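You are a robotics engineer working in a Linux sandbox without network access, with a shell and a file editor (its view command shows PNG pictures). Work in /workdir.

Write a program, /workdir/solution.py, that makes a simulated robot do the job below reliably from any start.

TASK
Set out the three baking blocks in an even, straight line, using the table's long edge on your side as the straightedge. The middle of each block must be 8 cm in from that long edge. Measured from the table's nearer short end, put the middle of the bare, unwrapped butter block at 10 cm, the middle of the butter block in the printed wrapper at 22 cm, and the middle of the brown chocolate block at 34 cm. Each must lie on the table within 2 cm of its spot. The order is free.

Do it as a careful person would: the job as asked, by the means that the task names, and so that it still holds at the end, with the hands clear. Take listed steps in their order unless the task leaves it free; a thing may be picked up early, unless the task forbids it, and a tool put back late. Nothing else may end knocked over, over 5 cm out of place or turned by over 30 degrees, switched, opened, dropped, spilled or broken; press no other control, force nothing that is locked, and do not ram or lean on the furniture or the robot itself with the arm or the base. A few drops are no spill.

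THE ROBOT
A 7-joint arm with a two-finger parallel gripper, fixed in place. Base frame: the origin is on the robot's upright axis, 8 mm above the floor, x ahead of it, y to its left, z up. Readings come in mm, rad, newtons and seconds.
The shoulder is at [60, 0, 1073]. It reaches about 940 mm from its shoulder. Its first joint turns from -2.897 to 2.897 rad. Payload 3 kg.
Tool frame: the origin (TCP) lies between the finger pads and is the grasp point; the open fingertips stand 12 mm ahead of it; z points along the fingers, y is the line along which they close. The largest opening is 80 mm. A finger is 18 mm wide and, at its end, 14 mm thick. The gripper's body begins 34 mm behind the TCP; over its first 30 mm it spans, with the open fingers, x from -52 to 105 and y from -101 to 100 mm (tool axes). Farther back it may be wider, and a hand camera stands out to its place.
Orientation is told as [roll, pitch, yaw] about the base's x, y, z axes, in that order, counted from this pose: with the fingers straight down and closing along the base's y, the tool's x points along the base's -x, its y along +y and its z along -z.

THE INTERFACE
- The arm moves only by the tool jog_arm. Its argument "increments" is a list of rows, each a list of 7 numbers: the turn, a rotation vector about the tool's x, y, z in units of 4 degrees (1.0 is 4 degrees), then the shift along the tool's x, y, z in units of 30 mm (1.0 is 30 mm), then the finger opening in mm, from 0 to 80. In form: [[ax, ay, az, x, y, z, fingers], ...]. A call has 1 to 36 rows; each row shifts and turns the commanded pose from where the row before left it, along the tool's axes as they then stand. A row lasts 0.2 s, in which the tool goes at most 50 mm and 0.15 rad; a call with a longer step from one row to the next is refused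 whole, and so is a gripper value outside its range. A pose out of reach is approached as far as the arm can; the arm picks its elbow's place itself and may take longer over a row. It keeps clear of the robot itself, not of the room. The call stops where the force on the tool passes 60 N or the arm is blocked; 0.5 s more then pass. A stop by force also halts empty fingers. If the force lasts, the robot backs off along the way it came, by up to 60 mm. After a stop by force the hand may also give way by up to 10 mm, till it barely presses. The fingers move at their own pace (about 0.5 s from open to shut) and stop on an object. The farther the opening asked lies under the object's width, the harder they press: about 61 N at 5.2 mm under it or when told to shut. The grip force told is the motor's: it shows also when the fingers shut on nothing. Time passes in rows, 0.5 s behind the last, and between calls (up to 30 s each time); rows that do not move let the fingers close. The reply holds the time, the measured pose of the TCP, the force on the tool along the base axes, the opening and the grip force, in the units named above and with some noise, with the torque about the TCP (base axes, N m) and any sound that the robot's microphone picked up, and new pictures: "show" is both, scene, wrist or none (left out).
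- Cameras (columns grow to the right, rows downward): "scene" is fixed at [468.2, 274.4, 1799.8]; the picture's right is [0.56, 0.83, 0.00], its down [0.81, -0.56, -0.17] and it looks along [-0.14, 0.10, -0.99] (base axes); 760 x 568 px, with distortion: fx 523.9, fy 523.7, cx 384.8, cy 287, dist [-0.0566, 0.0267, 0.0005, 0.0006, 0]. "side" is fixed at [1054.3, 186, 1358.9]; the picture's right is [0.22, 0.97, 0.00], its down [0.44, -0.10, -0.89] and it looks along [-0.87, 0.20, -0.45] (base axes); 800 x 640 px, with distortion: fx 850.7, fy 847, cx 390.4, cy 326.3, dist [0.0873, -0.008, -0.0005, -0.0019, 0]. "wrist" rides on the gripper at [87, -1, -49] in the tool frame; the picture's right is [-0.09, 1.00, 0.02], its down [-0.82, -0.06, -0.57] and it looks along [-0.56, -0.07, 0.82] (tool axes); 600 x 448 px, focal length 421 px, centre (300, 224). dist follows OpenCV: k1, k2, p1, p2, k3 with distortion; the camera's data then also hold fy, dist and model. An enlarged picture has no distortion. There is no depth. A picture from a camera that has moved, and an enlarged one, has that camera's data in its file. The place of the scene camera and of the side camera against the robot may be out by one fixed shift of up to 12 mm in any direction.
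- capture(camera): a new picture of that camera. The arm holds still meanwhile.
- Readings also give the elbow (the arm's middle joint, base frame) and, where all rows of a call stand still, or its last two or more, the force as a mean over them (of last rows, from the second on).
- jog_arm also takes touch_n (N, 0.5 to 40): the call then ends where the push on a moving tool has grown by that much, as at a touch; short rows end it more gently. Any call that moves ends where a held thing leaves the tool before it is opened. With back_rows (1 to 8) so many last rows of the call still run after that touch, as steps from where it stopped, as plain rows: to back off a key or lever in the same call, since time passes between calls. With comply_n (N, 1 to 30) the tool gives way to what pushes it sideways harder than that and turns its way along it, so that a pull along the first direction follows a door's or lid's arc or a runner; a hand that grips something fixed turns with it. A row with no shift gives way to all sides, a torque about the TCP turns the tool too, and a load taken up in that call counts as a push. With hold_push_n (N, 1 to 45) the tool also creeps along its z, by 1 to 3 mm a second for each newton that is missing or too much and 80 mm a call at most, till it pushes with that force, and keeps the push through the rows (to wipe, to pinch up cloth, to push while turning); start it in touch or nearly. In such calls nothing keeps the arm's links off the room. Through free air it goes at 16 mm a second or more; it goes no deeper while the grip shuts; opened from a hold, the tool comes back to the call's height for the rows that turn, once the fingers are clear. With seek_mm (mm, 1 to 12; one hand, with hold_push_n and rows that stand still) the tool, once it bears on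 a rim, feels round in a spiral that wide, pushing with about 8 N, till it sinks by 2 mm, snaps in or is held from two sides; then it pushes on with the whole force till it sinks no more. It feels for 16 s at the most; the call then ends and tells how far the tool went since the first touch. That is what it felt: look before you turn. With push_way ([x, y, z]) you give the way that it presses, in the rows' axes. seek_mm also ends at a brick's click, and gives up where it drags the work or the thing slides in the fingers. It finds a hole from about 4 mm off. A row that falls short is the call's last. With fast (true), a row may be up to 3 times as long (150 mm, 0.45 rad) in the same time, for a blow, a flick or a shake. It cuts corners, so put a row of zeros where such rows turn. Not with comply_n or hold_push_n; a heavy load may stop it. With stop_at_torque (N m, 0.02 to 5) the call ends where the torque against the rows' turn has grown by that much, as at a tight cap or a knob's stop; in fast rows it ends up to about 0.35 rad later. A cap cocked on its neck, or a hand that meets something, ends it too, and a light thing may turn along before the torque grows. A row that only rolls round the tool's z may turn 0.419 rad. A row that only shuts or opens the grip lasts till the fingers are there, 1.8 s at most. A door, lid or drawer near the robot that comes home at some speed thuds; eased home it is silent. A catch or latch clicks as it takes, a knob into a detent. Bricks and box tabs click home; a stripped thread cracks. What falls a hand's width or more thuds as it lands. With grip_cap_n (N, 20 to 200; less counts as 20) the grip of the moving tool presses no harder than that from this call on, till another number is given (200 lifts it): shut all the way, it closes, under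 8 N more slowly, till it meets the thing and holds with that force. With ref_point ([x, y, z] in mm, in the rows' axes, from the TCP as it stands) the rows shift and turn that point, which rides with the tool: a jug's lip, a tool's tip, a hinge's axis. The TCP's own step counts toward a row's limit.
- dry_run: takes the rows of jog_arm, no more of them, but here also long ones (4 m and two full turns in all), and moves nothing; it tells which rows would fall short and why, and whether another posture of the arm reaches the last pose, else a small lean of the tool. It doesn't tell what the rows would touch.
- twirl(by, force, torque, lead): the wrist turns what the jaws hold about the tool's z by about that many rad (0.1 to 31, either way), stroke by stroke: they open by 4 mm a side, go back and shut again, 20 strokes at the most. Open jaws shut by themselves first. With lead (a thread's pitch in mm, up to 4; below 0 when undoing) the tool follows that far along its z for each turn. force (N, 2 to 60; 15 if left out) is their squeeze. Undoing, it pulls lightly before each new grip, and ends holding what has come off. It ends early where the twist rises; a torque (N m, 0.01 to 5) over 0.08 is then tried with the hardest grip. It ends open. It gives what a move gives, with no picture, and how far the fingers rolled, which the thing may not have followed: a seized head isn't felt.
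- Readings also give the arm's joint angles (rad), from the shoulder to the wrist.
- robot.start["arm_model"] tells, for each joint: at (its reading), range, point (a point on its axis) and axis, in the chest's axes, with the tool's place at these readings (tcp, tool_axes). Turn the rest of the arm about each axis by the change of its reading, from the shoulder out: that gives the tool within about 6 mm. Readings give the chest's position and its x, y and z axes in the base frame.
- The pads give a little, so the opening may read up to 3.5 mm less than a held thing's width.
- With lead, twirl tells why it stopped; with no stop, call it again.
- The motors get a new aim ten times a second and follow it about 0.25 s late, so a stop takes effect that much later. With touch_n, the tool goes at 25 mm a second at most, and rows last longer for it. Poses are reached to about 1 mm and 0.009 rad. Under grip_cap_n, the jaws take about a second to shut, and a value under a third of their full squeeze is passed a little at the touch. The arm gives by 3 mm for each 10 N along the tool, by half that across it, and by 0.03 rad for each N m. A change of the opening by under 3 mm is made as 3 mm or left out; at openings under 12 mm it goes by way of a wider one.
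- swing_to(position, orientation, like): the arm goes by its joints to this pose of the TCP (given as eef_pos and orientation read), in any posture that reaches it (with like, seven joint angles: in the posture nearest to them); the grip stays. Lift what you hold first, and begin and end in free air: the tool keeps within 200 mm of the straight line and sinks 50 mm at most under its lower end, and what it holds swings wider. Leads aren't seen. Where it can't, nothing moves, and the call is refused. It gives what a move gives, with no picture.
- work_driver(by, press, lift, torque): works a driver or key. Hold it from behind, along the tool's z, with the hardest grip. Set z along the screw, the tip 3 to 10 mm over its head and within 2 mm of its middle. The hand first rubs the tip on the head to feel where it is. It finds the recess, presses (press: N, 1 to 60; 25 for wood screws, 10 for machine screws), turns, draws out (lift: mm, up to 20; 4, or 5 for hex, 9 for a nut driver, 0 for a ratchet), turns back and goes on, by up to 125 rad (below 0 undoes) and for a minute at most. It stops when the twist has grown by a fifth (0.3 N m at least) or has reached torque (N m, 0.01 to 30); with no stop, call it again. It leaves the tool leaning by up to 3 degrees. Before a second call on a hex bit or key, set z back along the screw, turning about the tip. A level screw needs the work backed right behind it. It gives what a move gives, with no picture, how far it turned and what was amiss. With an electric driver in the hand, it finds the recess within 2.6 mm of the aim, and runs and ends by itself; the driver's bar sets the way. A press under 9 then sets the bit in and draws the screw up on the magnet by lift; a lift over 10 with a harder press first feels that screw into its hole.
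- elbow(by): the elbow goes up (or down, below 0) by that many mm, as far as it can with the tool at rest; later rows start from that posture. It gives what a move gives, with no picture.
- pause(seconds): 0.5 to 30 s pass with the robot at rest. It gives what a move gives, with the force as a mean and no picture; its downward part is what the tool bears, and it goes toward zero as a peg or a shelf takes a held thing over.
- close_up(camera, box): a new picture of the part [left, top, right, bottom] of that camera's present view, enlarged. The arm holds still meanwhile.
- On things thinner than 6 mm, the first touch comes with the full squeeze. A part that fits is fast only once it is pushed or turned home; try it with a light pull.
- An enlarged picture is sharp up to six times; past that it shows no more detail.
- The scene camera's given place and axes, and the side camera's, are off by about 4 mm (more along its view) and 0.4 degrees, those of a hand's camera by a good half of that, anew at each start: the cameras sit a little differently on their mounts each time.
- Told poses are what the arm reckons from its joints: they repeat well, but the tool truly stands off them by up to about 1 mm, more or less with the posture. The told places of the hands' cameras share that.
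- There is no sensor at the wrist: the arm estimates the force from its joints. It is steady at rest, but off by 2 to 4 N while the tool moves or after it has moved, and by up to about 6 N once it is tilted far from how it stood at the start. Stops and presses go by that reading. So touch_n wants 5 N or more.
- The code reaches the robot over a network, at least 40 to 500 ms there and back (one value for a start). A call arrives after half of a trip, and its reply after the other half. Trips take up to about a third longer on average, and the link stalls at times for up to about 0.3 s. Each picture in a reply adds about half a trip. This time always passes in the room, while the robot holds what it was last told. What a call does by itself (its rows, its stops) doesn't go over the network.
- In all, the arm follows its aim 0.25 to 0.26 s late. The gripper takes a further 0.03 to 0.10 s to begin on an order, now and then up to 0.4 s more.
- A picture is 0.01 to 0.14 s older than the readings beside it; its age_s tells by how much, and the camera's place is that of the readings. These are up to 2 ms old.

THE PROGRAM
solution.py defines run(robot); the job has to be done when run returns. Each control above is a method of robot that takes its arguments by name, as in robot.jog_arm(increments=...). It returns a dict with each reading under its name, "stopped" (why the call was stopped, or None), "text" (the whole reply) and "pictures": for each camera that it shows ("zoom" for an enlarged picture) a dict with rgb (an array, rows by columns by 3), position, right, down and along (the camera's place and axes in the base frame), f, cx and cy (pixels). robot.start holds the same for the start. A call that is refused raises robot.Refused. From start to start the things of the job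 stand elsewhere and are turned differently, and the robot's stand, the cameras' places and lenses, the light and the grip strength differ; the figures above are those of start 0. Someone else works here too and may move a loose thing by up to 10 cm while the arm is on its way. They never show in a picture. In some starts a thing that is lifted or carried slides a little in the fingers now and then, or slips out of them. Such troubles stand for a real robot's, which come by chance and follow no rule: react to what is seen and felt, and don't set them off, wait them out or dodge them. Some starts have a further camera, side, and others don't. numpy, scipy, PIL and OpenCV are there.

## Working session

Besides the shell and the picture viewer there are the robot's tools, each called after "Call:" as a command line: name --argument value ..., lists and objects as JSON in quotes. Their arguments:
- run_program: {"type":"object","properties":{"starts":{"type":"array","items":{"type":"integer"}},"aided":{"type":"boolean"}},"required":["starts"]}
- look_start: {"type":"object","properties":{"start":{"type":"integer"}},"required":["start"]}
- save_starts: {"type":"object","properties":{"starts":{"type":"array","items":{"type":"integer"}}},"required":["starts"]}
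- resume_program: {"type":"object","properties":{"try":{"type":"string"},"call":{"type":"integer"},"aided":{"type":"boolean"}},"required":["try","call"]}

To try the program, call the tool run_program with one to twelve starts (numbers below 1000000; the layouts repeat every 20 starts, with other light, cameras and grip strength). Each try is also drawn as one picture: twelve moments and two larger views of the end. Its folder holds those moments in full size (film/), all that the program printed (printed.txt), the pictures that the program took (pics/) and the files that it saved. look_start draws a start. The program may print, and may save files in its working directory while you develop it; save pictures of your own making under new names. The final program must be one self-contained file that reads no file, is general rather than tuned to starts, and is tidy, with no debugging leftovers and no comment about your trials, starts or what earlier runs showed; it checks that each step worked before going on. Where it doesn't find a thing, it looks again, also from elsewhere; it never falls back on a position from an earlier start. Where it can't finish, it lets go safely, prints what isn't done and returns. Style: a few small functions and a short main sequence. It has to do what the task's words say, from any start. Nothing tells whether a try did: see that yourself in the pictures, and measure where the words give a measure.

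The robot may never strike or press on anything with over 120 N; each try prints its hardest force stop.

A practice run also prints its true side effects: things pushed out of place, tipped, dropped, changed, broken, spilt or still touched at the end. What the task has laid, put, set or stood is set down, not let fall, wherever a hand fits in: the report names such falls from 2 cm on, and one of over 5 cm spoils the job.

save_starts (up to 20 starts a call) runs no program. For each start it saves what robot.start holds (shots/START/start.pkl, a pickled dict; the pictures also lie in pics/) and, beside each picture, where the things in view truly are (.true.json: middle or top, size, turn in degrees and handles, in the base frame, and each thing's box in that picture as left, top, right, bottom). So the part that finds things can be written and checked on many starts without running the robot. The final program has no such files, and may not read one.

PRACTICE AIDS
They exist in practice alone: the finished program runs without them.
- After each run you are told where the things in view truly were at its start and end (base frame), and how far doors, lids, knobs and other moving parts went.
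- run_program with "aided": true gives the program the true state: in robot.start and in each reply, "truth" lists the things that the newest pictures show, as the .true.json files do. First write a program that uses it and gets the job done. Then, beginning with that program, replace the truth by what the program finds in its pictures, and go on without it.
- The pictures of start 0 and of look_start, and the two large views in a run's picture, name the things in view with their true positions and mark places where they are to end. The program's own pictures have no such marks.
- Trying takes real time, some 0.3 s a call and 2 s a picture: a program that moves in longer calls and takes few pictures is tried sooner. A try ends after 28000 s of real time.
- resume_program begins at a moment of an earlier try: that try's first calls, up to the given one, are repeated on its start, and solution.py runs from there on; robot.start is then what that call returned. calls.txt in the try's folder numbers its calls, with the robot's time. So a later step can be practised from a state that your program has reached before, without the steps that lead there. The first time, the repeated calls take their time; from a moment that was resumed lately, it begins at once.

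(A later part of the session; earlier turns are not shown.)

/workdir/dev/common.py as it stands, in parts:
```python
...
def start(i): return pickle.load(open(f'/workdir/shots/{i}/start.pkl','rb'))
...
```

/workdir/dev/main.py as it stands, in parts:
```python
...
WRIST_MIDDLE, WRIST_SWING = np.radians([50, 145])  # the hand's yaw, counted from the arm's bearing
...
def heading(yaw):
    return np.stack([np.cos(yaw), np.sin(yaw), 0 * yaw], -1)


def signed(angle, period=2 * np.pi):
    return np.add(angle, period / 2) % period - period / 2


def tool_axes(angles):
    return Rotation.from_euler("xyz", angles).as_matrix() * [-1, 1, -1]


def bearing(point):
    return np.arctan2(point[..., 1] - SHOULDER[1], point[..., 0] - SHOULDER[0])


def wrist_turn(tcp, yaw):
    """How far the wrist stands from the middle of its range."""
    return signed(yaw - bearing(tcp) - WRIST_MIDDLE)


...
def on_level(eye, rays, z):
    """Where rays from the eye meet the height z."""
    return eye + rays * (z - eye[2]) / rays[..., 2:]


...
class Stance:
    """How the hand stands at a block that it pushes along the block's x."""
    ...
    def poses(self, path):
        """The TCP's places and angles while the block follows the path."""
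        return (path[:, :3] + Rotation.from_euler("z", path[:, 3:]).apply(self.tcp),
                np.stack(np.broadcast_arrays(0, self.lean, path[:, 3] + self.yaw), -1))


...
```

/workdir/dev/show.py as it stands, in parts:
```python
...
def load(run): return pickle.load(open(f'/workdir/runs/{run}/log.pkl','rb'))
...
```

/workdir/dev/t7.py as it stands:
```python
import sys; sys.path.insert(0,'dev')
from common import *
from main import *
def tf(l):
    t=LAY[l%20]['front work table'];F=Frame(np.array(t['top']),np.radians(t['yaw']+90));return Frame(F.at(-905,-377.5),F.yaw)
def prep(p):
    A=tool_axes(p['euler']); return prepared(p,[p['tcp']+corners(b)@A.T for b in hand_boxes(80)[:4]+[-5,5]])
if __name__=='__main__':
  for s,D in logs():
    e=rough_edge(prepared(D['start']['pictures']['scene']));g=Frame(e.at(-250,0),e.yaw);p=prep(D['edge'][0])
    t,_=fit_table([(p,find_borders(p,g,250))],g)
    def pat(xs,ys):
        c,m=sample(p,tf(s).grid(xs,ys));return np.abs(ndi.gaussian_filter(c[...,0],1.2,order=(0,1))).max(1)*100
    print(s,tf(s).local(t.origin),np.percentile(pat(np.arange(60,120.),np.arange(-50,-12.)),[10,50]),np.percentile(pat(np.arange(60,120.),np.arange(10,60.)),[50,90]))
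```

```bash
cd /workdir; for s in 9 17 12 19 2; do echo == $s; grep -v '^    ' runs/027_start$s/debug.txt | cut -c1-150 | tail -n +6 | grep -v 'LOOK True'; done
```

```text
== 9
SCENE 10 [0.74, 0.73, 0.32] b [383.1 257.4] -38 [0.  0.2] c [ 67.3 359.5] -0 [-0.4  2. ] w [447.3  44.3] -0 [0.2 1.3]
MOVE 2.1 bare butter yaw 0 lean 0 [-41.3   0.  -23. ] 44 to [100.  80.] turn -51 len 345
STOP jog_arm 34 12 105.9 [403.3, 496.4, 925.0] [-2.7, 0.8, 2.2] 43.9 0.1 stopped in row 15: the force on the tool changed by as much as was asked; the
SCENE 10 [0.7, 0.81, 0.24] b [191.6  99.6] 22 [-0.4  1.6] c [ 67.  359.5] -0 [-0.6  2.2] w [447.3  44. ] -0 [-0.   1.1]
MOVE 1.8 bare butter yaw 0 lean 0 [-41.3   0.  -23. ] 44 to [100.  80.] turn -22 len 94
SCENE 10 [0.7, 0.79, 0.23] b [98.5 83.3] 2 [0.3 1.5] c [ 67.2 359.8] 0 [-0.3  2.2] w [447.3  44.3] -0 [0.2 1.3]
MOVE 2.3 wrapped butter yaw 0 lean 0 [-41.3   0.  -23. ] 66 to [220.  80.] turn 0 len 231
SCENE 10 [0.73, 0.81, 0.23] b [98.5 82.8] 0 [-0.1  1.1] c [ 66.7 359.2] 0 [-1.   2.2] w [218.   82.8] 0 [-1.1  1.2]
MOVE 2.2 chocolate yaw -90 lean 37 [15. 12. -0.] 80 to [151.7 333.7] turn -33 len 90
SCENE 10 [0.73, 0.8, 0.4] b [98.5 83.3] 2 [0.3 1.5] c [151.7 334.3] -34 [-0.2  1.2] w [218.5  83.2] 0 [-0.4  1.2]
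MOVE 0.3 chocolate yaw 180 lean -29 [-36.9   0.   -0.1] 34 to [399.7 170.2] turn 0 len 297
STOP jog_arm 36 12 357.1 [500.9, 677.5, 910.6] [-2.1, 0.1, -0.3] 33.8 0.0 stopped in row 17: the force on the tool changed by as much as was asked; th
SCENE 10 [0.76, 0.77, 0.49] b [98.8 83.5] 0 [0.6 1.5] c [207.9 295.8] -34 [-0.5  1.5] w [218.5  83.2] 0 [-0.4  1.2]
MOVE 0.8 chocolate yaw 180 lean -10 [-35.7   0.   -1.6] 34 to [399.1 169.2] turn 0 len 229
SCENE 10 [0.76, 0.79, 0.59] b [98.5 83.3] 0 [0.2 1.5] c [399.4 173.4] -34 [0.4 0.5] w [218.3  83.2] 0 [-0.6  1.4]
MOVE 0.0 chocolate yaw 0 lean 0 [-45.3   0.   -3. ] 14 to [381.8  80. ] turn 34 len 97
SCENE 10 [0.76, 0.77, 0.62] b [99.  83.3] 0 [0.6 1.2] c [385.8  82.5] 0 [0.4 1.5] w [218.8  83.5] 0 [-0.   1.2]
MOVE 0.0 chocolate yaw 0 lean 0 [-35.3   0.   -3. ] 34 to [340.8  82.5] turn 0 len 45
SCENE 10 [0.76, 0.76, 0.57] b [98.5 83.5] 0 [0.4 1.7] c [341.5  83. ] 0 [-0.1  1.6] w [218.5  83.5] 0 [-0.2  1.4]
== 17
SCENE 10 [0.81, 0.74, 0.57] b [431.9 185.4] -33 [ 1.9 -0.1] c [308.8 222. ] 0 [2.4 0.3] w [620.5  85.2] 0 [ 2.2 -0.4]
MOVE 0.5 bare butter yaw 0 lean 0 [-50.3   0.  -23. ] 26 to [100.  80.] turn -57 len 363
SCENE 10 [0.81, 0.79, 0.57] b [101.4  94.7] 7 [ 0.9 -0.1] c [308.5 222. ] 0 [2.2 0.5] w [620.7  85. ] -1 [ 2.3 -0.7]
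MOVE 0.9 wrapped butter yaw 0 lean 0 [-41.3   0.  -23. ] 66 to [220.  85.] turn 0 len 401
STOP jog_arm 36 12 171.1 [662.2, 261.0, 933.8] [-0.4, 0.0, 0.7] 66.0 0.0 stopped in row 12: the force on the tool changed by as much as was asked; the
SCENE 10 [0.8, 0.79, 0.54] b [101.7  94.7] 6 [ 1.1 -0.3] c [309.  221.2] 0 [ 2.1 -0.4] w [571.  86.] 0 [ 1.9 -0.9]
MOVE 1.0 wrapped butter yaw 0 lean 0 [-41.3   0.  -23. ] 66 to [220.  80.] turn 0 len 351
SCENE 10 [0.74, 0.81, 0.55] b [101.7  94.5] 6 [ 0.9 -0.5] c [309.  221.2] 1 [ 2.1 -0.4] w [222.5  85. ] 0 [2.1 0.3]
MOVE 0.6 bare butter yaw 0 lean 0 [-41.3   0.  -23. ] 44 to [103.2  80.3] turn 0 len 14
SCENE 10 [0.76, 0.83, 0.56] b [103.5  80.2] 3 [ 2.1 -0.5] c [308.8 221.5] -1 [ 2.1 -0.1] w [222.3  84.7] 0 [1.7 0.3]
MOVE 0.3 chocolate yaw 180 lean -29 [-33.5   0.    5.9] 34 to [379.8  80. ] turn -89 len 182
STOP jog_arm 36 12 367.7 [506.4, 443.8, 920.0] [1.3, -0.2, 0.3] 33.8 0.1 stopped in row 36: the force on the tool changed by as much as was asked; the
SCENE 10 [0.76, 0.77, 0.61] b [104.2  80.5] 7 [ 2.8 -0.7] c [374.2  91.5] 0 [2.2 0.3] w [222.2  85.3] 0 [2.1 0.7]
MOVE 0.1 chocolate yaw 0 lean 0 [-35.3   0.   -3. ] 34 to [374.2  80. ] turn 0 len 12
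SCENE 10 [0.76, 0.76, 0.58] b [104.4  80.6] 7 [ 3.  -0.9] c [374.   82.2] 1 [2.  0.4] w [222.2  85.5] 0 [2.2 0.9]
MOVE 0.0 chocolate yaw 0 lean 0 [-45.3   0.   -3. ] 14 to [340.   82.2] turn -1 len 34
SCENE 10 [0.76, 0.77, 0.61] b [104.2  80.5] 7 [ 2.8 -0.7] c [342.2  83.2] 0 [2.4 0.7] w [222.   85.3] 0 [1.9 0.8]
== 12
SCENE 10 [0.8, 0.76, 0.5] b [515.9 100.9] 42 [0.7 0.1] c [170.  275.2] 0 [-0.2 -0. ] w [673.8 113.8] 0 [0.7 0.5]
MOVE 0.6 bare butter yaw 0 lean 0 [-50.3   0.  -23. ] 26 to [100.   72.3] turn -41 len 423
LOOK False [-36.3  56.1]
SCENE 10 [0.82, 0.77, 0.54] b [582.   88.4] 41 [ 0.1 -0.5] c [170.  274.7] 0 [-0.5 -0.4] w [673.8 113.3] 0 [0.3 0.2]
MOVE 13.0 chocolate yaw 180 lean 0 [-35.3   0.   -3. ] 34 to [340.  80.] turn -90 len 281
SCENE 10 [0.83, 0.77, 0.61] b [582.   88.4] 41 [ 0.1 -0.5] c [332.  81.] -1 [ 0.6 -0.3] w [673.2 113.2] -1 [-0.   0.5]
MOVE 14.8 chocolate yaw 0 lean 0 [-45.3   0.   -3. ] 14 to [340.  81.] turn 1 len 8
SCENE 10 [0.83, 0.77, 0.62] b [582.   88.4] 41 [ 0.1 -0.5] c [339.5  80.8] -1 [0.6 0.1] w [673.5 113.2] -0 [0.2 0.3]
MOVE 9.4 wrapped butter yaw 0 lean 0 [-69.3   0.   -3. ] 26 to [673.5 158.2] turn 0 len 45
SCENE 10 [0.78, 0.76, 0.61] b [582.   88.4] 41 [ 0.1 -0.5] c [339.5  81. ] -1 [0.8 0.3] w [674.2 157.5] -0 [0.8 0.3]
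MOVE 1.8 bare butter yaw 0 lean 0 [-41.3   0.   -3. ] 44 to [545.3 113.5] turn 30 len 45
SCENE 10 [0.75, 0.78, 0.61] b [547.9 113.1] -20 [ 0.5 -0.7] c [339.5  80.8] -1 [0.6 0.1] w [674. 157.] -0 [0.2 0.1]
MOVE 0.9 bare butter yaw 0 lean 0 [-41.3   0.  -23. ] 44 to [163.  253.2] turn 0 len 410
SCENE 10 [0.76, 0.77, 0.62] b [161.6 246.4] -21 [0.2 0.2] c [339.5  80.8] -1 [0.6 0.1] w [674.3 157.2] -0 [0.6 0.1]
MOVE 0.7 bare butter yaw 0 lean 0 [-50.3   0.  -23. ] 26 to [100.  80.] turn 21 len 179
SCENE 10 [0.76, 0.85, 0.61] b [103.8  80. ] -1 [0.7 0.5] c [339.5  81. ] -1 [0.8 0.3] w [674.3 157.2] -0 [0.6 0.1]
MOVE 0.7 wrapped butter yaw 180 lean 0 [-69.3   0.  -23. ] 26 to [668.8 112.7] turn -13 len 45
SCENE 10 [0.71, 0.85, 0.61] b [103.8  80. ] -1 [0.7 0.5] c [339.5  80.8] -1 [0.6 0.1] w [662.8 114.1] -13 [ 0.4 -0.3]
MOVE 0.1 wrapped butter yaw 0 lean 0 [-41.3   0.  -23. ] 66 to [249.9 209.4] turn 0 len 424
SCENE 10 [0.69, 0.85, 0.63] b [103.8  80. ] -1 [0.7 0.5] c [339.5  80.7] 0 [0.6 0.1] w [250.4 212.4] -13 [-0.4 -0.6]
MOVE 0.0 wrapped butter yaw 0 lean 0 [-69.3   0.  -23. ] 26 to [245.3  80. ] turn 13 len 133
SCENE 10 [0.8, 0.84, 0.55] b [103.8  80. ] -0 [0.7 0.5] c [338.5  81. ] 0 [0.1 1. ] w [250.8  81. ] -2 [ 0.6 -0.4]
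MOVE 0.0 wrapped butter yaw 0 lean 0 [-41.3   0.  -23. ] 66 to [220.  81.] turn 2 len 31
SCENE 10 [0.81, 0.85, 0.6] b [104.   80.2] -1 [1.  0.5] c [339.5  81. ] -1 [0.8 0.3] w [220.7  81.5] -0 [0.3 0.7]
== 19
SCENE 10 [0.68, 0.48, 0.75] b [430.6  51.7] 22 [ 0.2 -1. ] c [179.8 338.8] 0 [-1.  -0.9] w [628.2  90.2] 0 [ 0.5 -0.4]
MOVE 2.1 bare butter yaw 0 lean 0 [-50.3   0.  -23. ] 26 to [100.  123.8] turn 68 len 361
STOP jog_arm 21 6 111.5 [468.0, 263.3, 949.1] [-0.4, 0.2, 2.8] 26.0 0.0 stopped in row 13: the force on the tool changed by as much as was asked; the 
SCENE 10 [0.72, 0.77, 0.74] b [102.5 125.4] -35 [ 0. -1.] c [179.5 337.5] 0 [-1.9 -1.7] w [628.2  90. ] 0 [ 0.3 -0.6]
MOVE 16.0 wrapped butter yaw 0 lean 0 [-41.3   0.  -23. ] 66 to [220.  80.] turn 0 len 408
LOOK False [-54.7  49.4]
SCENE 10 [0.67, 0.81, 0.67] b [102.7 125.2] -35 [ 0.1 -1.3] c [180.8 337.3] 0 [-1.1 -2.7] w [702.5  85.9] -7 [ 0.2 -0.8]
MOVE 45.7 wrapped butter yaw 0 lean 0 [-41.3   0.  -23. ] 66 to [220.   86.8] turn 7 len 483
SCENE 10 [0.77, 0.67, 0.67] b [102.7 125.2] -35 [ 0.1 -1.3] c [179.8 337.3] 0 [-1.9 -2.1] w [219.8  93.5] 1 [ 0.6 -1. ]
MOVE 24.5 wrapped butter yaw 0 lean 0 [-69.3   0.  -23. ] 26 to [219.8  80. ] turn -1 len 13
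SCENE 10 [0.72, 0.85, 0.67] b [102.5 125.4] -35 [ 0. -1.] c [180.8 337.3] 0 [-1.1 -2.7] w [220.3  79.5] 1 [ 0.1 -1.1]
MOVE 18.5 bare butter yaw 0 lean 0 [-41.3   0.  -23. ] 44 to [87.3 83.5] turn 30 len 45
SCENE 10 [0.71, 0.81, 0.67] b [92.5 82. ] -6 [-0.2 -0.3] c [179.8 336. ] 0 [-2.7 -3.1] w [220.3  79.5] 1 [ 0.1 -1.1]
MOVE 2.3 chocolate yaw 0 lean 20 [-46.2   0.   -0.6] 14 to [179.8 291. ] turn 0 len 45
SCENE 10 [0.7, 0.77, 0.74] b [92.5 82. ] -5 [-0.2 -0.3] c [180.5 290. ] 0 [-0.3 -3.1] w [220.3  79.5] 1 [ 0.1 -1.1]
MOVE 0.4 chocolate yaw 180 lean 0 [-35.3   0.   -3. ] 34 to [290.5 290. ] turn 0 len 110
SCENE 10 [0.72, 0.66, 0.69] b [92.5 82.2] -6 [-0.  -0.1] c [288.9 290.9] 3 [-1.8 -1.1] w [220.3  79.5] 1 [ 0.1 -1.1]
MOVE 0.1 chocolate yaw 180 lean 0 [-35.3   0.   -3. ] 34 to [364.3  80. ] turn -93 len 256
SCENE 10 [0.71, 0.71, 0.8] b [92.5 82.2] -6 [-0.  -0.1] c [353.5  81.5] 0 [ 0.4 -0. ] w [220.3  79.5] 1 [ 0.1 -1.1]
MOVE 0.0 chocolate yaw 0 lean 0 [-45.3   0.   -3. ] 14 to [340.   81.5] turn 0 len 13
SCENE 10 [0.68, 0.72, 0.8] b [92.2 81.7] -6 [-0.6 -0.3] c [342.   81.2] 1 [ 1.3 -0.9] w [220.5  80. ] 1 [ 0.6 -0.9]
== 2
SCENE 10 [0.83, 0.73, 0.51] b [479.9 242.6] -19 [ 1.3 -0.2] c [167.5 387.5] 0 [0.6 0.3] w [598.  128.2] 0 [ 1.1 -0.5]
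MOVE 0.8 bare butter yaw 0 lean 10 [-52.5   0.  -11.6] 26 to [100.  80.] turn -71 len 438
SCENE 10 [0.83, 0.86, 0.52] b [103.1  86.2] 19 [1.2 0.2] c [167.7 387.2] 0 [ 0.6 -0.1] w [598.  128.2] 0 [ 1.1 -0.5]
MOVE 6.6 wrapped butter yaw 0 lean 0 [-41.3   0.  -23. ] 66 to [220.  80.] turn 0 len 382
SCENE 10 [0.76, 0.86, 0.52] b [103.1  86.2] 19 [1.2 0.2] c [167.5 387.5] 0 [0.6 0.3] w [220.8  82.3] 0 [1.4 0.3]
MOVE 5.1 bare butter yaw 0 lean 0 [-41.3   0.  -23. ] 44 to [105.1  79.8] turn -5 len 7
SCENE 10 [0.77, 0.86, 0.51] b [104.8  80.7] 15 [1.3 0.2] c [167.5 387.5] 0 [0.6 0.3] w [220.8  82. ] 0 [1.2 0.2]
MOVE 4.6 chocolate yaw 180 lean -29 [-43.5   0.    5.9] 14 to [385.  282.7] turn 90 len 277
SCENE 10 [0.78, 0.85, 0.56] b [104.6  80.7] 15 [1.1 0.3] c [383.  302.5] 1 [1.2 0.6] w [220.8  82.3] 0 [1.4 0.3]
MOVE 11.8 bare butter yaw 0 lean 0 [-50.3   0.  -23. ] 26 to [61.1 69. ] turn 0 len 45
SCENE 10 [0.76, 0.77, 0.57] b [61.2 69. ] 16 [1.1 0.1] c [383.5 302.5] 1 [1.5 0.2] w [220.8  82.3] 0 [1.4 0.3]
MOVE 2.9 bare butter yaw 180 lean 0 [-50.3   0.  -23. ] 26 to [100.   73.2] turn -16 len 39
SCENE 10 [0.76, 0.88, 0.56] b [100.8  69.5] 1 [ 1.3 -0.5] c [383.2 302.5] 1 [1.3 0.4] w [220.8  82.3] 0 [1.4 0.3]
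MOVE 1.8 bare butter yaw 0 lean 0 [-41.3   0.  -23. ] 44 to [100.7  80. ] turn -1 len 11
SCENE 10 [0.75, 0.87, 0.56] b [100.5  80.5] 1 [1.2 0.2] c [383.  302.5] 1 [1.2 0.6] w [220.8  82.3] 0 [1.4 0.3]
MOVE 1.1 chocolate yaw 180 lean 0 [-45.3   0.   -3. ] 14 to [273.  302.5] turn 0 len 110
SCENE 10 [0.76, 0.87, 0.66] b [100.5  80.5] 1 [1.2 0.2] c [274.3 301.7] -1 [1.6 0.7] w [220.8  82. ] 0 [1.2 0.2]
MOVE 0.1 chocolate yaw 180 lean 0 [-45.3   0.   -3. ] 14 to [379.1  80. ] turn -89 len 281
SCENE 10 [0.75, 0.86, 0.61] b [100.5  80.5] 1 [1.2 0.2] c [360.2  83.5] -0 [2.3 0.1] w [220.8  82. ] 0 [1.2 0.2]
MOVE 0.0 chocolate yaw 0 lean 0 [-35.3   0.   -3. ] 34 to [340.   83.5] turn 0 len 20
SCENE 10 [0.76, 0.86, 0.6] b [100.5  80.5] 1 [1.2 0.2] c [341.8  83.2] 2 [1.6 0.4] w [220.8  82.3] 0 [1.4 0.3]
```

```bash
cd /workdir; python3 - <<'E'
import sys; sys.path.insert(0,'dev')
from show import *
for r in ('027_start9','027_start17'):
    C=load(r)['calls']
    for i,(n,kw,x) in enumerate(C):
        if x['stopped'] and kw.get('touch_n')==12:
            print(r,'before',C[i-1][2]['time'],C[i-1][2]['ft_force'],C[i-1][2]['joint angles']); print(x['text']); print()
E
grep -h -i -E 'thud|click|crack' runs/02[67]*/debug.txt | head
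```

```text
027_start9 before 102.2 [1.8, -1.1, 0.9] [0.859, 0.428, 0.01, 1.869, 0.003, 0.845, -2.11]
time: 105.9
eef_pos: [403.3, 496.4, 925.0]
orientation: [0.002, -0.002, 2.779]
ft_force: [-2.7, 0.8, 2.2]
ft_torque: [-0.19, -0.15, 0.13]
opening: 43.9
finger_force: 0.1
joint angles: [0.946, 0.344, 0.021, 2.004, -0.007, 0.796, -1.808]
elbow: [166.0, 150.0, 1343.0]
joints allow a turn about the tool's z of: [4.538, -1.92]
chest position: [0.1, 0.0, 1073.0]
chest axes: [[1.0, 0.0, 0.0], [0.0, 1.0, 0.0], [0.0, 0.0, 1.0]]
stopped in row 15: the force on the tool changed by as much as was asked; the commanded pose now lies on the row's line, as far along as the tool got

027_start9 before 353.0 [-1.6, -0.5, 1.3] [0.901, 1.147, 0.222, 0.81, 0.218, 0.857, -0.948]
time: 357.1
eef_pos: [500.9, 677.5, 910.6]
orientation: [0.0, -0.505, 1.789]
ft_force: [-2.1, 0.1, -0.3]
ft_torque: [-0.13, -0.18, 0.11]
opening: 33.8
finger_force: 0.0
joint angles: [0.749, 0.881, 0.279, 1.295, 0.279, 0.677, -1.087]
elbow: [259.9, 217.0, 1213.0]
joints allow a turn about the tool's z of: [3.316, -2.967]
chest position: [0.1, 0.0, 1073.0]
chest axes: [[1.0, 0.0, 0.0], [0.0, 1.0, 0.0], [0.0, 0.0, 1.0]]
stopped in row 17: the force on the tool changed by as much as was asked; the commanded pose now lies on the row's line, as far along as the tool got

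027_start17 before 167.9 [-0.5, -0.1, 2.5] [0.358, 0.543, -0.023, 1.658, 0.012, 0.941, -2.101]
time: 171.1
eef_pos: [662.2, 261.0, 933.8]
orientation: [-0.002, -0.004, 2.438]
ft_force: [-0.4, 0.0, 0.7]
ft_torque: [0.08, 0.06, 0.0]
opening: 66.0
finger_force: 0.0
joint angles: [0.405, 0.471, 0.003, 1.775, 0.002, 0.894, -2.032]
elbow: [259.0, 86.0, 1317.1]
joints allow a turn about the tool's z of: [4.538, -1.745]
chest position: [0.1, -0.0, 1073.0]
chest axes: [[1.0, 0.0, 0.0], [0.0, 1.0, 0.0], [0.0, 0.0, 1.0]]
stopped in row 12: the force on the tool changed by as much as was asked; the commanded pose now lies on the row's line, as far along as the tool got

027_start17 before 358.9 [1.7, -1.6, 0.5] [0.51, 0.782, 0.449, 1.426, 0.23, 1.012, -1.719]
time: 367.7
eef_pos: [506.4, 443.8, 920.0]
orientation: [0.0, -0.511, 0.868]
ft_force: [1.3, -0.2, 0.3]
ft_torque: [0.1, 0.2, -0.08]
opening: 33.8
finger_force: 0.1
joint angles: [0.853, 0.34, -0.019, 2.243, 0.426, 0.052, -0.45]
elbow: [182.1, 137.1, 1343.0]
joints allow a turn about the tool's z of: [2.967, -4.363]
chest position: [0.1, -0.0, 1073.0]
chest axes: [[1.0, 0.0, 0.0], [0.0, 1.0, 0.0], [0.0, 0.0, 1.0]]
stopped in row 36: the force on the tool changed by as much as was asked; the commanded pose now lies on the row's line, as far along as the tool got
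```

View /workdir/runs/027_start12/film.png

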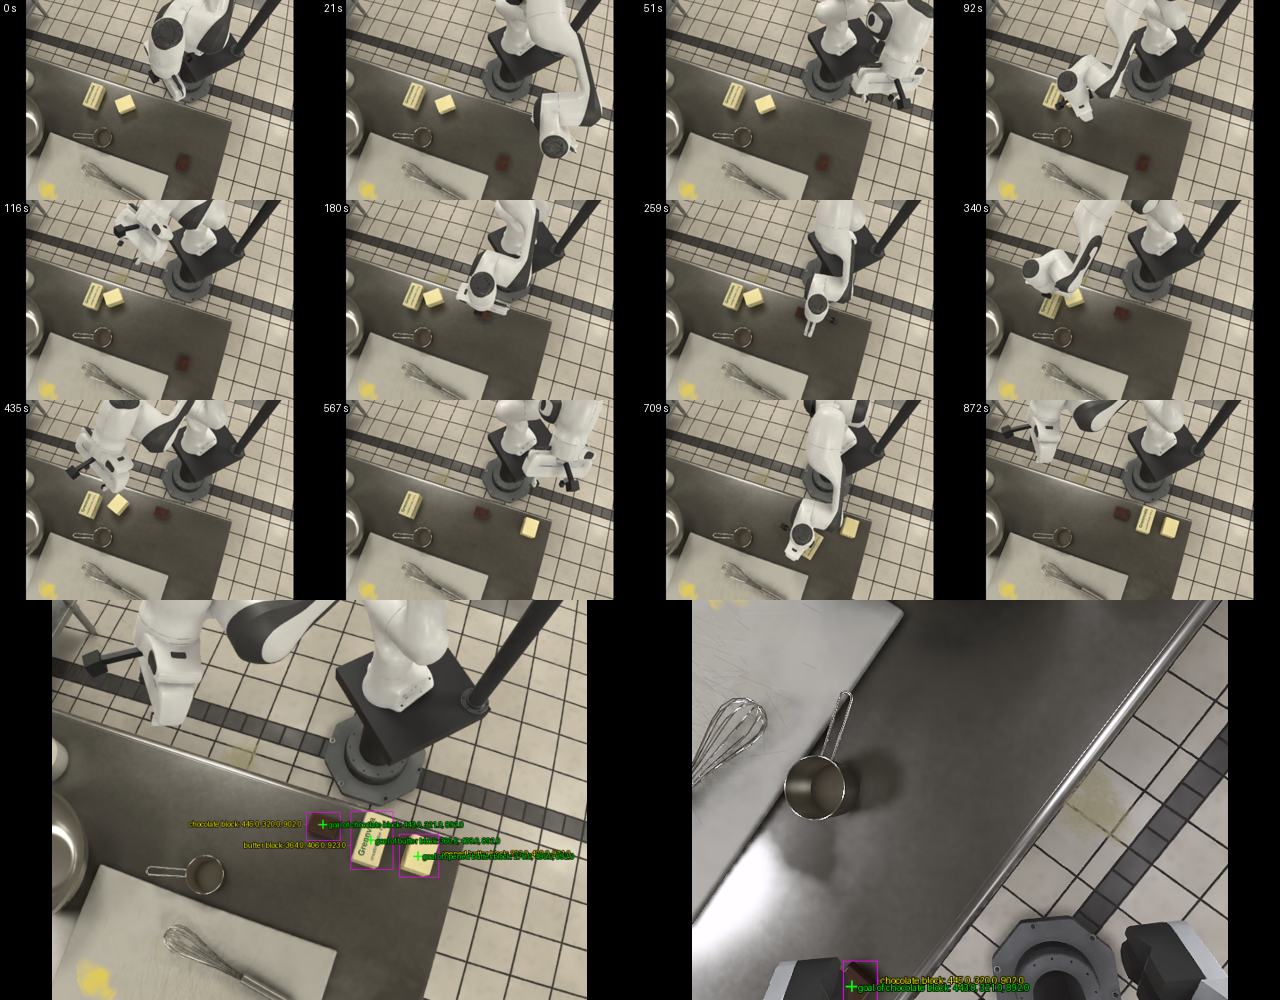

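Call:
run_program --starts '[3000,3001,3003,3004,3005,3007,3008,3009,3010,3011,3029,3049]' --aided true

```text
start 3000: the program ran to its end; ended at 454 s after 234 calls; force stops 0; side effects: none; picture: runs/028_start3000/film.png
truly, at the start (base frame, mm): opened butter block middle [384.0, 410.0, 911.0], turned 103.0 degrees; butter block middle [616.0, 286.0, 913.0], turned -137.0 degrees; chocolate block middle [482.0, 554.0, 892.0], turned -137.0 degrees
truly, at the end (base frame, mm): opened butter block middle [279.0, 578.0, 911.0], turned 132.0 degrees; butter block middle [362.0, 490.0, 913.0], turned -137.0 degrees; chocolate block middle [442.0, 401.0, 892.0], turned 133.0 degrees; steel measuring cup middle [778.0, 279.0, 912.0], turned -62.0 degrees
Leaving out one view of the corner: the table's edge is not in view.
All three blocks lie on their spots.

start 3001: the program ran to its end; ended at 471 s after 204 calls; force stops 0; side effects: none; picture: runs/028_start3001/film.png
truly, at the start (base frame, mm): opened butter block middle [558.0, 470.0, 924.0], turned -150.0 degrees; front work table top [1011.0, 261.0, 895.0], turned -132.0 degrees; butter block middle [593.0, 338.0, 926.0], turned -132.0 degrees; chocolate block middle [339.0, 695.0, 905.0], turned -132.0 degrees
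truly, at the end (base frame, mm): opened butter block middle [212.0, 577.0, 924.0], turned -133.0 degrees; front work table top [1011.0, 261.0, 895.0], turned -132.0 degrees; butter block middle [312.0, 506.0, 926.0], turned -132.0 degrees; chocolate block middle [391.0, 425.0, 905.0], turned 138.0 degrees; steel measuring cup middle [803.0, 329.0, 926.0], turned -14.0 degrees
All three blocks lie on their spots.

start 3003: the program ran to its end; ended at 311 s after 171 calls; force stops 0; side effects: none; picture: runs/028_start3003/film.png
truly, at the start (base frame, mm): opened butter block middle [514.0, 368.0, 918.0], turned 103.0 degrees; butter block middle [609.0, 327.0, 920.0], turned -129.0 degrees; chocolate block middle [529.0, 600.0, 899.0], turned -129.0 degrees
truly, at the end (base frame, mm): opened butter block middle [238.0, 559.0, 918.0], turned 51.0 degrees; butter block middle [338.0, 492.0, 920.0], turned -129.0 degrees; chocolate block middle [430.0, 414.0, 899.0], turned 141.0 degrees; steel measuring cup middle [782.0, 412.0, 920.0], turned -23.0 degrees
Leaving out one view of the corner: the table's edge is not in view.
All three blocks lie on their spots.

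start 3004: the program ran to its end; ended at 495 s after 237 calls; force stops 0; side effects: none; picture: runs/028_start3004/film.png
truly, at the start (base frame, mm): opened butter block middle [489.0, 368.0, 915.0], turned 109.0 degrees; front work table top [1010.0, 356.0, 886.0], turned -128.0 degrees; butter block middle [623.0, 285.0, 917.0], turned -128.0 degrees; chocolate block middle [415.0, 680.0, 896.0], turned -128.0 degrees
truly, at the end (base frame, mm): opened butter block middle [198.0, 617.0, 915.0], turned 142.0 degrees; front work table top [1010.0, 356.0, 886.0], turned -128.0 degrees; butter block middle [294.0, 547.0, 917.0], turned -128.0 degrees; chocolate block middle [388.0, 469.0, 896.0], turned -128.0 degrees; steel measuring cup middle [701.0, 471.0, 916.0], turned 1.0 degrees
Leaving out one view of the corner: the table's edge is not in view.
Leaving out one view of the corner: the table's edge is not in view.
All three blocks lie on their spots.

start 3005: the program ran to its end; ended at 433 s after 238 calls; force stops 0; side effects: none; picture: runs/028_start3005/film.png
truly, at the start (base frame, mm): opened butter block middle [562.0, 416.0, 914.0], turned -113.0 degrees; front work table top [1000.0, 240.0, 886.0], turned -132.0 degrees; butter block middle [522.0, 246.0, 916.0], turned -132.0 degrees; chocolate block middle [320.0, 724.0, 895.0], turned -132.0 degrees; steel measuring cup middle [720.0, 379.0, 916.0], turned -12.0 degrees
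truly, at the end (base frame, mm): opened butter block middle [206.0, 556.0, 914.0], turned -132.0 degrees; butter block middle [289.0, 481.0, 916.0], turned -130.0 degrees; chocolate block middle [383.0, 397.0, 895.0], turned 138.0 degrees; steel measuring cup middle [720.0, 379.0, 916.0], turned -12.0 degrees
All three blocks lie on their spots.

start 3007: the program ran to its end; ended at 450 s after 234 calls; force stops 0; side effects: none; picture: runs/028_start3007/film.png
truly, at the start (base frame, mm): opened butter block middle [493.0, 272.0, 916.0], turned 179.0 degrees; butter block middle [682.0, 249.0, 918.0], turned -141.0 degrees; chocolate block middle [594.0, 420.0, 897.0], turned -141.0 degrees
truly, at the end (base frame, mm): opened butter block middle [332.0, 528.0, 916.0], turned -142.0 degrees; butter block middle [407.0, 435.0, 918.0], turned -141.0 degrees; chocolate block middle [481.0, 342.0, 897.0], turned -141.0 degrees; steel measuring cup middle [846.0, 198.0, 918.0], turned -40.0 degrees
All three blocks lie on their spots.

start 3008: the program ran to its end; ended at 1407 s after 676 calls; force stops 0; side effects: none; picture: runs/028_start3008/film.png
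truly, at the start (base frame, mm): opened butter block middle [571.0, 315.0, 909.0], turned 14.0 degrees; butter block middle [722.0, 259.0, 911.0], turned -128.0 degrees; chocolate block middle [353.0, 657.0, 890.0], turned -128.0 degrees
truly, at the end (base frame, mm): opened butter block middle [235.0, 588.0, 909.0], turned 52.0 degrees; butter block middle [328.0, 515.0, 911.0], turned -128.0 degrees; chocolate block middle [426.0, 441.0, 890.0], turned 142.0 degrees; steel measuring cup middle [756.0, 434.0, 911.0], turned -53.0 degrees
Leaving out one view of the corner: the table's edge is not in view.
Setback: a pose is out of reach (it found no way there; nothing moved).
Setback: a pose is out of reach (it found no way there; nothing moved).
Setback: a pose is out of reach (it found no way there; nothing moved).
Setback: a pose is out of reach (it found no way there; nothing moved).
Setback: a pose is out of reach (it found no way there; nothing moved).
Setback: a pose is out of reach (it found no way there; nothing moved).
Setback: a pose is out of reach (it found no way there; nothing moved).
Setback: a pose is out of reach (it found no way there; nothing moved).
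Setback: a pose is out of reach (it found no way there; nothing moved).
All three blocks lie on their spots.

start 3009: the program ran to its end; ended at 544 s after 299 calls; force stops 0; side effects: none; picture: runs/028_start3009/film.png
truly, at the start (base frame, mm): opened butter block middle [607.0, 492.0, 919.0], turned -83.0 degrees; butter block middle [505.0, 293.0, 921.0], turned -134.0 degrees; chocolate block middle [451.0, 783.0, 900.0], turned -134.0 degrees
truly, at the end (base frame, mm): opened butter block middle [281.0, 560.0, 919.0], turned -134.0 degrees; butter block middle [366.0, 477.0, 921.0], turned -134.0 degrees; chocolate block middle [454.0, 391.0, 900.0], turned -135.0 degrees; steel measuring cup middle [797.0, 335.0, 921.0], turned -12.0 degrees
All three blocks lie on their spots.

start 3010: the program ran to its end; ended at 506 s after 268 calls; force stops 0; side effects: none; picture: runs/028_start3010/film.png
truly, at the start (base frame, mm): opened butter block middle [567.0, -268.0, 912.0], turned 127.0 degrees; front work table top [895.0, -646.0, 883.0], turned -180.0 degrees; butter block middle [592.0, -405.0, 914.0], turned -180.0 degrees; chocolate block middle [763.0, 53.0, 893.0], turned -180.0 degrees
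truly, at the end (base frame, mm): opened butter block middle [596.0, 155.0, 912.0], turned 179.0 degrees; front work table top [895.0, -646.0, 883.0], turned -180.0 degrees; butter block middle [597.0, 35.0, 914.0], turned -180.0 degrees; chocolate block middle [597.0, -87.0, 893.0], turned 180.0 degrees; steel measuring cup middle [781.0, -365.0, 914.0], turned -71.0 degrees
Leaving out one view of the corner: the table's edge is not in view.
Setback: the push on the wrapped butter met resistance.
Setback: the push on the wrapped butter met resistance.
All three blocks lie on their spots.

start 3011: the program ran to its end; ended at 353 s after 173 calls; force stops 0; side effects: none; picture: runs/028_start3011/film.png
truly, at the start (base frame, mm): opened butter block middle [570.0, 275.0, 914.0], turned 123.0 degrees; front work table top [1072.0, 293.0, 885.0], turned -130.0 degrees; butter block middle [681.0, 342.0, 916.0], turned -130.0 degrees; chocolate block middle [591.0, 591.0, 895.0], turned -130.0 degrees
truly, at the end (base frame, mm): opened butter block middle [267.0, 586.0, 914.0], turned 139.0 degrees; front work table top [1072.0, 293.0, 885.0], turned -130.0 degrees; butter block middle [363.0, 513.0, 916.0], turned -130.0 degrees; chocolate block middle [455.0, 434.0, 895.0], turned 140.0 degrees; steel measuring cup middle [838.0, 387.0, 916.0], turned -34.0 degrees
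All three blocks lie on their spots.

start 3029: the program ran to its end; ended at 551 s after 299 calls; force stops 0; side effects: none; picture: runs/028_start3029/film.png
truly, at the start (base frame, mm): opened butter block middle [607.0, 492.0, 919.0], turned -83.0 degrees; front work table top [1061.0, 210.0, 890.0], turned -134.0 degrees; butter block middle [505.0, 293.0, 921.0], turned -134.0 degrees; chocolate block middle [451.0, 783.0, 900.0], turned -134.0 degrees
truly, at the end (base frame, mm): opened butter block middle [280.0, 561.0, 919.0], turned -135.0 degrees; front work table top [1061.0, 210.0, 890.0], turned -134.0 degrees; butter block middle [367.0, 480.0, 921.0], turned -134.0 degrees; chocolate block middle [452.0, 394.0, 900.0], turned -135.0 degrees; steel measuring cup middle [797.0, 335.0, 921.0], turned -12.0 degrees
All three blocks lie on their spots.

start 3049: the program ran to its end; ended at 501 s after 263 calls; force stops 0; side effects: none; picture: runs/028_start3049/film.png
truly, at the start (base frame, mm): opened butter block middle [607.0, 492.0, 919.0], turned -83.0 degrees; butter block middle [505.0, 293.0, 921.0], turned -134.0 degrees; chocolate block middle [451.0, 783.0, 900.0], turned -134.0 degrees
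truly, at the end (base frame, mm): opened butter block middle [280.0, 559.0, 919.0], turned -134.0 degrees; butter block middle [370.0, 480.0, 921.0], turned -134.0 degrees; chocolate block middle [455.0, 394.0, 900.0], turned 136.0 degrees; steel measuring cup middle [797.0, 335.0, 921.0], turned -12.0 degrees
Setback: the wrapped butter is not where it was.
All three blocks lie on their spots.
```

```bash
cd /workdir; grep -v '^    ' runs/028_start3008/debug.txt | cut -c1-150 | tail -n +6 | grep -v SCENE; grep -i -m3 -B1 refus runs/028_start3008/calls.txt | cut -c1-400; grep -h TABLE runs/028_*/debug.txt | grep -v 'TABLE 1'; grep -h SCENE runs/02[78]_*/debug.txt | sed 's/[][,]/ /g' | awk '{if(!a||$3<a)a=$3; if(!b||$4<b)b=$4; if(!c||$5<c)c=$5} END{print a,b,c}'; for s in 3009 3029 3049; do grep -m3 SCENE runs/028_start$s/debug.txt; done; ls runs/028_start3004/pics | head -24
```

```text
MOVE 1.0 bare butter yaw 0 lean 0 [-41.3   0.  -23. ] 44 to [100.  80.] turn 37 len 442
LOOK True [-1.6 -0.1]
MOVE 1.4 wrapped butter yaw 0 lean 0 [-41.3   0.  -23. ] 66 to [220.  80.] turn 0 len 466
LOOK True [-2.7  0.2]
MOVE 2.2 chocolate yaw 0 lean 20 [-44.    0.    5.4] 14 to [140.3 248.1] turn 24 len 45
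MOVE 3.3 chocolate yaw 0 lean 20 [-44.    0.    5.4] 14 to [140.6 248.4] turn 24 len 45
MOVE 7.7 chocolate yaw 0 lean 20 [-44.    0.    5.4] 14 to [149.8 249.7] turn 0 len 45
MOVE 21.5 chocolate yaw 0 lean 20 [-44.    0.    5.4] 14 to [140.6 248.1] turn 24 len 45
MOVE 45.1 chocolate yaw 0 lean 20 [-44.    0.    5.4] 14 to [150.3 249.2] turn 0 len 45
MOVE 42.4 bare butter yaw 0 lean 0 [-41.3   0.  -23. ] 44 to [57.4 64. ] turn 30 len 44
LOOK True [-0.8 -0.7]
MOVE 55.0 chocolate yaw 180 lean 0 [-35.3   0.   -3. ] 34 to [195.3 204.7] turn 0 len 45
LOOK True [-1.3 -1.5]
MOVE 29.7 bare butter yaw 180 lean 0 [-41.3   0.  -23. ] 44 to [100.   71.9] turn -29 len 44
LOOK True [-1.  -1.6]
MOVE 5.3 bare butter yaw 0 lean 0 [-50.3   0.  -23. ] 26 to [99.5 80. ] turn 0 len 11
LOOK True [-1.2 -0.5]
MOVE 1.7 chocolate yaw 0 lean 20 [-44.    0.    5.4] 14 to [193.5 249.7] turn 0 len 45
MOVE 2.9 chocolate yaw 0 lean 20 [-44.    0.    5.4] 14 to [193.8 249.7] turn 0 len 45
MOVE 8.6 chocolate yaw 0 lean 20 [-44.    0.    5.4] 14 to [193.8 249.7] turn 0 len 45
MOVE 18.4 chocolate yaw 0 lean 20 [-44.    0.    5.4] 14 to [193.4 249.7] turn -2 len 45
MOVE 49.7 wrapped butter yaw 180 lean 0 [-41.3   0.  -23. ] 66 to [329.7  85. ] turn 1 len 110
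LOOK True [-1.3 -0.6]
MOVE 7.1 wrapped butter yaw 0 lean 0 [-41.3   0.  -23. ] 66 to [375.5  86.5] turn -1 len 45
LOOK True [-1.2 -0.7]
MOVE 1.3 chocolate yaw 180 lean -20 [-36.2   0.   -0.6] 34 to [303.8 204.7] turn 0 len 110
LOOK True [-1.  -1.3]
MOVE 0.6 wrapped butter yaw 0 lean 0 [-41.3   0.  -23. ] 66 to [220.   86.7] turn -1 len 155
LOOK True [-0.8 -1. ]
MOVE 0.3 wrapped butter yaw 0 lean 0 [-69.3   0.  -23. ] 26 to [217.7  80. ] turn 0 len 8
LOOK True [-0.9 -0.8]
MOVE 0.3 chocolate yaw 180 lean -29 [-33.5   0.    5.9] 34 to [373.6  80. ] turn -90 len 167
LOOK True [-1.8 -1.8]
MOVE 0.0 chocolate yaw 0 lean 0 [-45.3   0.   -3. ] 14 to [340.  80.] turn -1 len 32
LOOK True [-1.7 -0.2]
TABLE 4 [153.3 598.7 900. ] 312.51 [1.  3.2 1.9]
TABLE 5 [ 89.6 591.1 900. ] 317.67 [ 1.5 -1.1  0. ]
TABLE 4 [113.9 563.5 900. ] 321.41 [0.7 0.3 1.4]
TABLE 3 [ 68.5 615.2 900. ] 322.08 [ 3.4 -0.8 -2.7]
TABLE 5 [ 78.5 564.5 900. ] 317.75 [ 1.6  1.7 -2.3]
TABLE 5 [206.7 555.9 900. ] 308.73 [-0.6  0.3 -4.6]
TABLE 4 [107.2 586.9 900. ] 321.95 [ 1.9 -1.6  0.3]
TABLE 5 [153.7 572.9 900. ] 315.64 [-2.6  4.8  0.3]
TABLE 4 [515.  254.7 900. ] 269.93 [ 0.4  0.1 -2.2]
TABLE 5 [141.6 592.2 900. ] 319.64 [1.3 1.2 4.7]
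TABLE 5 [151.3 574.3 900. ] 315.59 [4.9 2.7 0.3]
TABLE 5 [153.4 572.5 900. ] 315.84 [1.1 0.9 0.1]
0.4 0.29 0.23
SCENE 10 [0.75, 0.74, 0.33] b [381.8 258.2] -38 [ 0.1 -1.5] c [ 67.5 357.8] 0 [ 1.  -1.6] w [447.3  46. ] -0 [0.6 0. ]
SCENE 10 [0.76, 0.82, 0.33] b [100.8  95. ] 2 [1.1 0.3] c [ 66.5 358. ] 0 [ 0.5 -0.7] w [447.3  46. ] 0 [0.6 0. ]
SCENE 10 [0.77, 0.82, 0.33] b [100.8  95. ] 1 [1.1 0.3] c [ 67. 358.] 0 [ 0.9 -1. ] w [220.   80.8] 0 [ 1.4 -0.2]
SCENE 10 [0.71, 0.69, 0.37] b [381.8 259.4] -38 [-1.4  0.4] c [ 66.2 358.8] 0 [-1.3  1.2] w [447.5  47.5] -2 [-0.8  2.1]
SCENE 10 [0.72, 0.81, 0.37] b [99.8 91.7] 2 [-1.2  1. ] c [ 66.5 358.3] 0 [-1.5  0.7] w [447.5  47.5] 0 [-0.8  2.1]
SCENE 10 [0.77, 0.84, 0.37] b [99.8 91.5] 3 [-1.4  0.8] c [ 66.5 358.5] 0 [-1.3  0.8] w [218.5  84. ] 0 [-0.8  1.4]
SCENE 10 [0.7, 0.63, 0.34] b [380.6 257.5] -38 [-1.1  0.1] c [ 66.8 357.7] 0 [-0.5 -0.3] w [445.2  45.8] -0 [-0.3  2.2]
SCENE 10 [0.7, 0.8, 0.33] b [99.  79.2] 0 [-0.4  1.4] c [ 66.7 357.7] 2 [-0.5 -0.3] w [445.2  45.5] -0 [-0.5  2. ]
SCENE 10 [0.72, 0.84, 0.23] b [99.2 79.5] -0 [-0.   1.4] c [ 66.5 358.3] -0 [-0.3  0.2] w [494.   59.3] -0 [0.1 0.9]
000_scene.json
000_scene.png
000_side.json
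000_side.png
000_wrist.json
000_wrist.png
001_scene.json
001_scene.png
004_wrist.json
004_wrist.png
006_wrist.json
006_wrist.png
009_wrist.json
009_wrist.png
011_wrist.json
011_wrist.png
014_wrist.json
014_wrist.png
016_wrist.json
016_wrist.png
019_wrist.json
019_wrist.png
029_wrist.json
029_wrist.png
```

```bash
cd /workdir; grep -H SCENE runs/02[78]_*/debug.txt | sed 's/[][,]/ /g' | awk '$3<.55||$4<.55' | cut -c1-200; sed -n 108,122p runs/028_start3008/calls.txt | cut -c1-300; python3 - <<'E'
import sys; sys.path.insert(0,'dev')
from show import *
np.set_printoptions(precision=2,suppress=True,linewidth=200)
for r in ('028_start3008','027_start19','026_start15','028_start3000'):
    L=load(r)
    for name,path,s in L['moves']:
        if s['lean']>.3 and s['yaw']==0:
            st=Stance(**s);(tcp,),(a,)=st.poses(path[:1]);top=path[0,:3];h=on_level(top,tool_axes(a)[:,2],top[2]+170)-40*heading(bearing(top))
            flange=h-207*tool_axes(a)[:,2]
            print(r,h,signed(a),np.degrees(signed(a[2]-bearing(h))),-WRIST_MIDDLE - wrist_turn(flange, a[2]))
    C=L['calls']
    for i,(n,kw,x) in enumerate(C):
        if n=='swing_to' and abs(kw['orientation'][1]-np.radians(20))<1e-3: print('   ok',C[i-1][2]['joint angles'],x['joint angles'])
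    print(C[-1][2]['joint angles'],C[-1][2]['eef_pos'],C[-1][2]['orientation'])
S=pickle.load(open('shots/0/start.pkl','rb'));print(S['arm_model'])
E
```

```text
runs/027_start19/debug.txt:SCENE 10  0.68  0.48  0.75  b  430.6  51.7  22   0.2 -1.   c  179.8 338.8  0  -1.  -0.9  w  628.2  90.2  0   0.5 -0.4 
runs/028_start3007/debug.txt:SCENE 10  0.46  0.29  0.62  b  402.   45.6  -39   0.9 -1.1  c  349. 217.  0   0.3 -0.5  w  537.5 178.5  0   0.3 -0.7 
runs/028_start3007/debug.txt:SCENE 10  0.48  0.37  0.61  b  101.   69.5  -1   0.1 -0.4  c  349.5 216.8  0   0.5 -1.1  w  537.5 178.5  -0   0.3 -0.7 
runs/028_start3007/debug.txt:SCENE 10  0.48  0.37  0.52  b  101.2  69.5  -1   0.3 -0.6  c  339.5  80.5  0   0.9 -0.5  w  537.8 178.8  -0   0.6 -0.7 
runs/028_start3007/debug.txt:SCENE 10  0.46  0.39  0.5  b  100.5  80.5  0   0.4 -0.1  c  339.5  80.5  0   0.9 -0.5  w  537.5 178.5  -0   0.3 -0.7 
runs/028_start3007/debug.txt:SCENE 10  0.4  0.4  0.5  b  101.3  80.3  0   0.7 -0.8  c  339.5  80.5  0   0.9 -0.5  w  495.4 192.2  -23   0.6 -0.3 
runs/028_start3007/debug.txt:SCENE 10  0.5  0.43  0.51  b  100.8  80.5  0   0.5 -0.3  c  339.5  80.5  0   0.9 -0.5  w  220.7 201.   0   0.6 -0.5 
runs/028_start3007/debug.txt:SCENE 10  0.46  0.37  0.51  b  100.3  80.   0  -0.2 -0.2  c  339.   80.5  0   0.6 -0.2  w  220.   81.8  0  1.1 0.5 
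108 222.1 s capture
109 237.1 s jog_arm
110 238.6 s jog_arm
111 239.8 s jog_arm
112 242.3 s swing_to
113 242.5 s capture
114 244.0 s swing_to
115 244.2 s capture
116 245.5 s swing_to
117 245.6 s capture
118 247.7 s swing_to
119 247.9 s capture
120 250.0 s swing_to
121 250.1 s capture
122 252.3 s swing_to
028_start3008 [ 373.09  667.82 1070.  ] [0.   0.35 0.91] -12.932776647421136 0.2060770541182596
028_start3008 [ 373.43  667.87 1070.  ] [0.   0.35 0.91] -12.910821476589605 0.20573133643582941
028_start3008 [ 373.24  668.02 1070.  ] [0.   0.35 0.91] -12.928695285194197 0.2060178670406757
028_start3008 [ 373.28  667.67 1070.  ] [0.   0.35 0.91] -12.914897576696506 0.20579044567298943
028_start3008 [ 373.31  667.33 1070.  ] [0.   0.35 0.91] -12.90108931732014 0.2055628679650895
028_start3008 [ 405.53  642.09 1070.  ] [0.   0.35 0.91] -9.764848624148424 0.15540023137267667
028_start3008 [ 405.72  641.95 1070.  ] [0.   0.35 0.91] -9.746577988764765 0.15510846416834034
028_start3008 [ 405.72  641.95 1070.  ] [0.   0.35 0.91] -9.746577988764765 0.15510846416834034
028_start3008 [ 404.22  643.08 1070.  ] [0.   0.35 0.93] -8.392105433396518 0.1335457244817978
[0.417, -0.113, -0.016, 1.951, 0.063, 0.602, -2.979] [647.1, 252.6, 1273.3] [-0.215, 0.675, -3.018]
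027_start19 [ 411.78  615.61 1073.7 ] [ 0.    0.35 -2.26] 170.41474759377405 -2.9558579078735407
   ok [0.215, -0.173, 0.044, 1.991, 0.082, 0.632, -2.978] [1.035, 0.326, 0.031, 1.733, -0.106, 0.744, -2.894]
[0.232, -0.173, 0.028, 1.993, 0.087, 0.627, -2.979] [657.5, 164.2, 1280.8] [-0.232, 0.663, 3.108]
026_start15 [ 425.06  618.49 1079.2 ] [ 0.    0.35 -2.41] 162.42554594847886 -2.8020198939025525
026_start15 [ 431.75  611.03 1079.2 ] [ 0.    0.35 -2.02] -174.3086980517756 -3.2518130409359376
   ok [0.408, -0.093, -0.188, 1.861, -0.04, 0.73, -2.902] [0.841, 0.367, 0.25, 1.663, -0.283, 0.812, -2.651]
   ok [0.393, -0.091, -0.169, 1.859, -0.044, 0.737, -2.897] [0.764, 0.356, 0.29, 1.695, -0.098, 0.759, -3.187]
[0.426, -0.091, -0.202, 1.857, -0.04, 0.737, -2.904] [686.4, 134.9, 1286.0] [-0.147, 0.621, 3.094]
[0.782, -0.267, -0.436, 2.077, -0.106, 0.586, -2.859] [630.5, 184.6, 1280.5] [-0.254, 0.686, -3.131]
{'at': [1.27845, -0.62326, 0.01361, 2.53335, 0.00873, 1.23255, 1.28735], 'range': [[-2.86234, 2.86234], [-1.72788, 1.72788], [-2.86234, 2.86234], [0.10472, 3.03687], [-2.86234, 2.86234], [-0.57596, 3.12414], [-3.64774, 2.07694]], 'point': [[60.0, 0.0, 0.0], [60.0, 0.0, 0.0], [6.8, -176.6, 256.6], [25.1, -112.2, 304.7], [133.6, 262.0, 254.7], [133.6, 262.0, 254.7], [158.2, 346.3, 147.6]], 'axis': [[0.0, 0.0, 1.0], [-0.9576, 0.2882, 0.0], [-0.1682, -0.559, 0.8119], [-0.9607, 0.2776, -0.0079], [0.2643, 0.9052, -0.3328], [-0.9599, 0.2804, 0.0004], [-0.0007, -0.0009, -1.0]], 'slides': [False, False, False, False, False, False, False], 'tcp': [158.1, 346.2, 47.6], 'tool_axes': [[-1.0, 0.0008, 0.0007], [0.0008, 1.0, -0.0009], [-0.0007, -0.0009, -1.0]]}
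```

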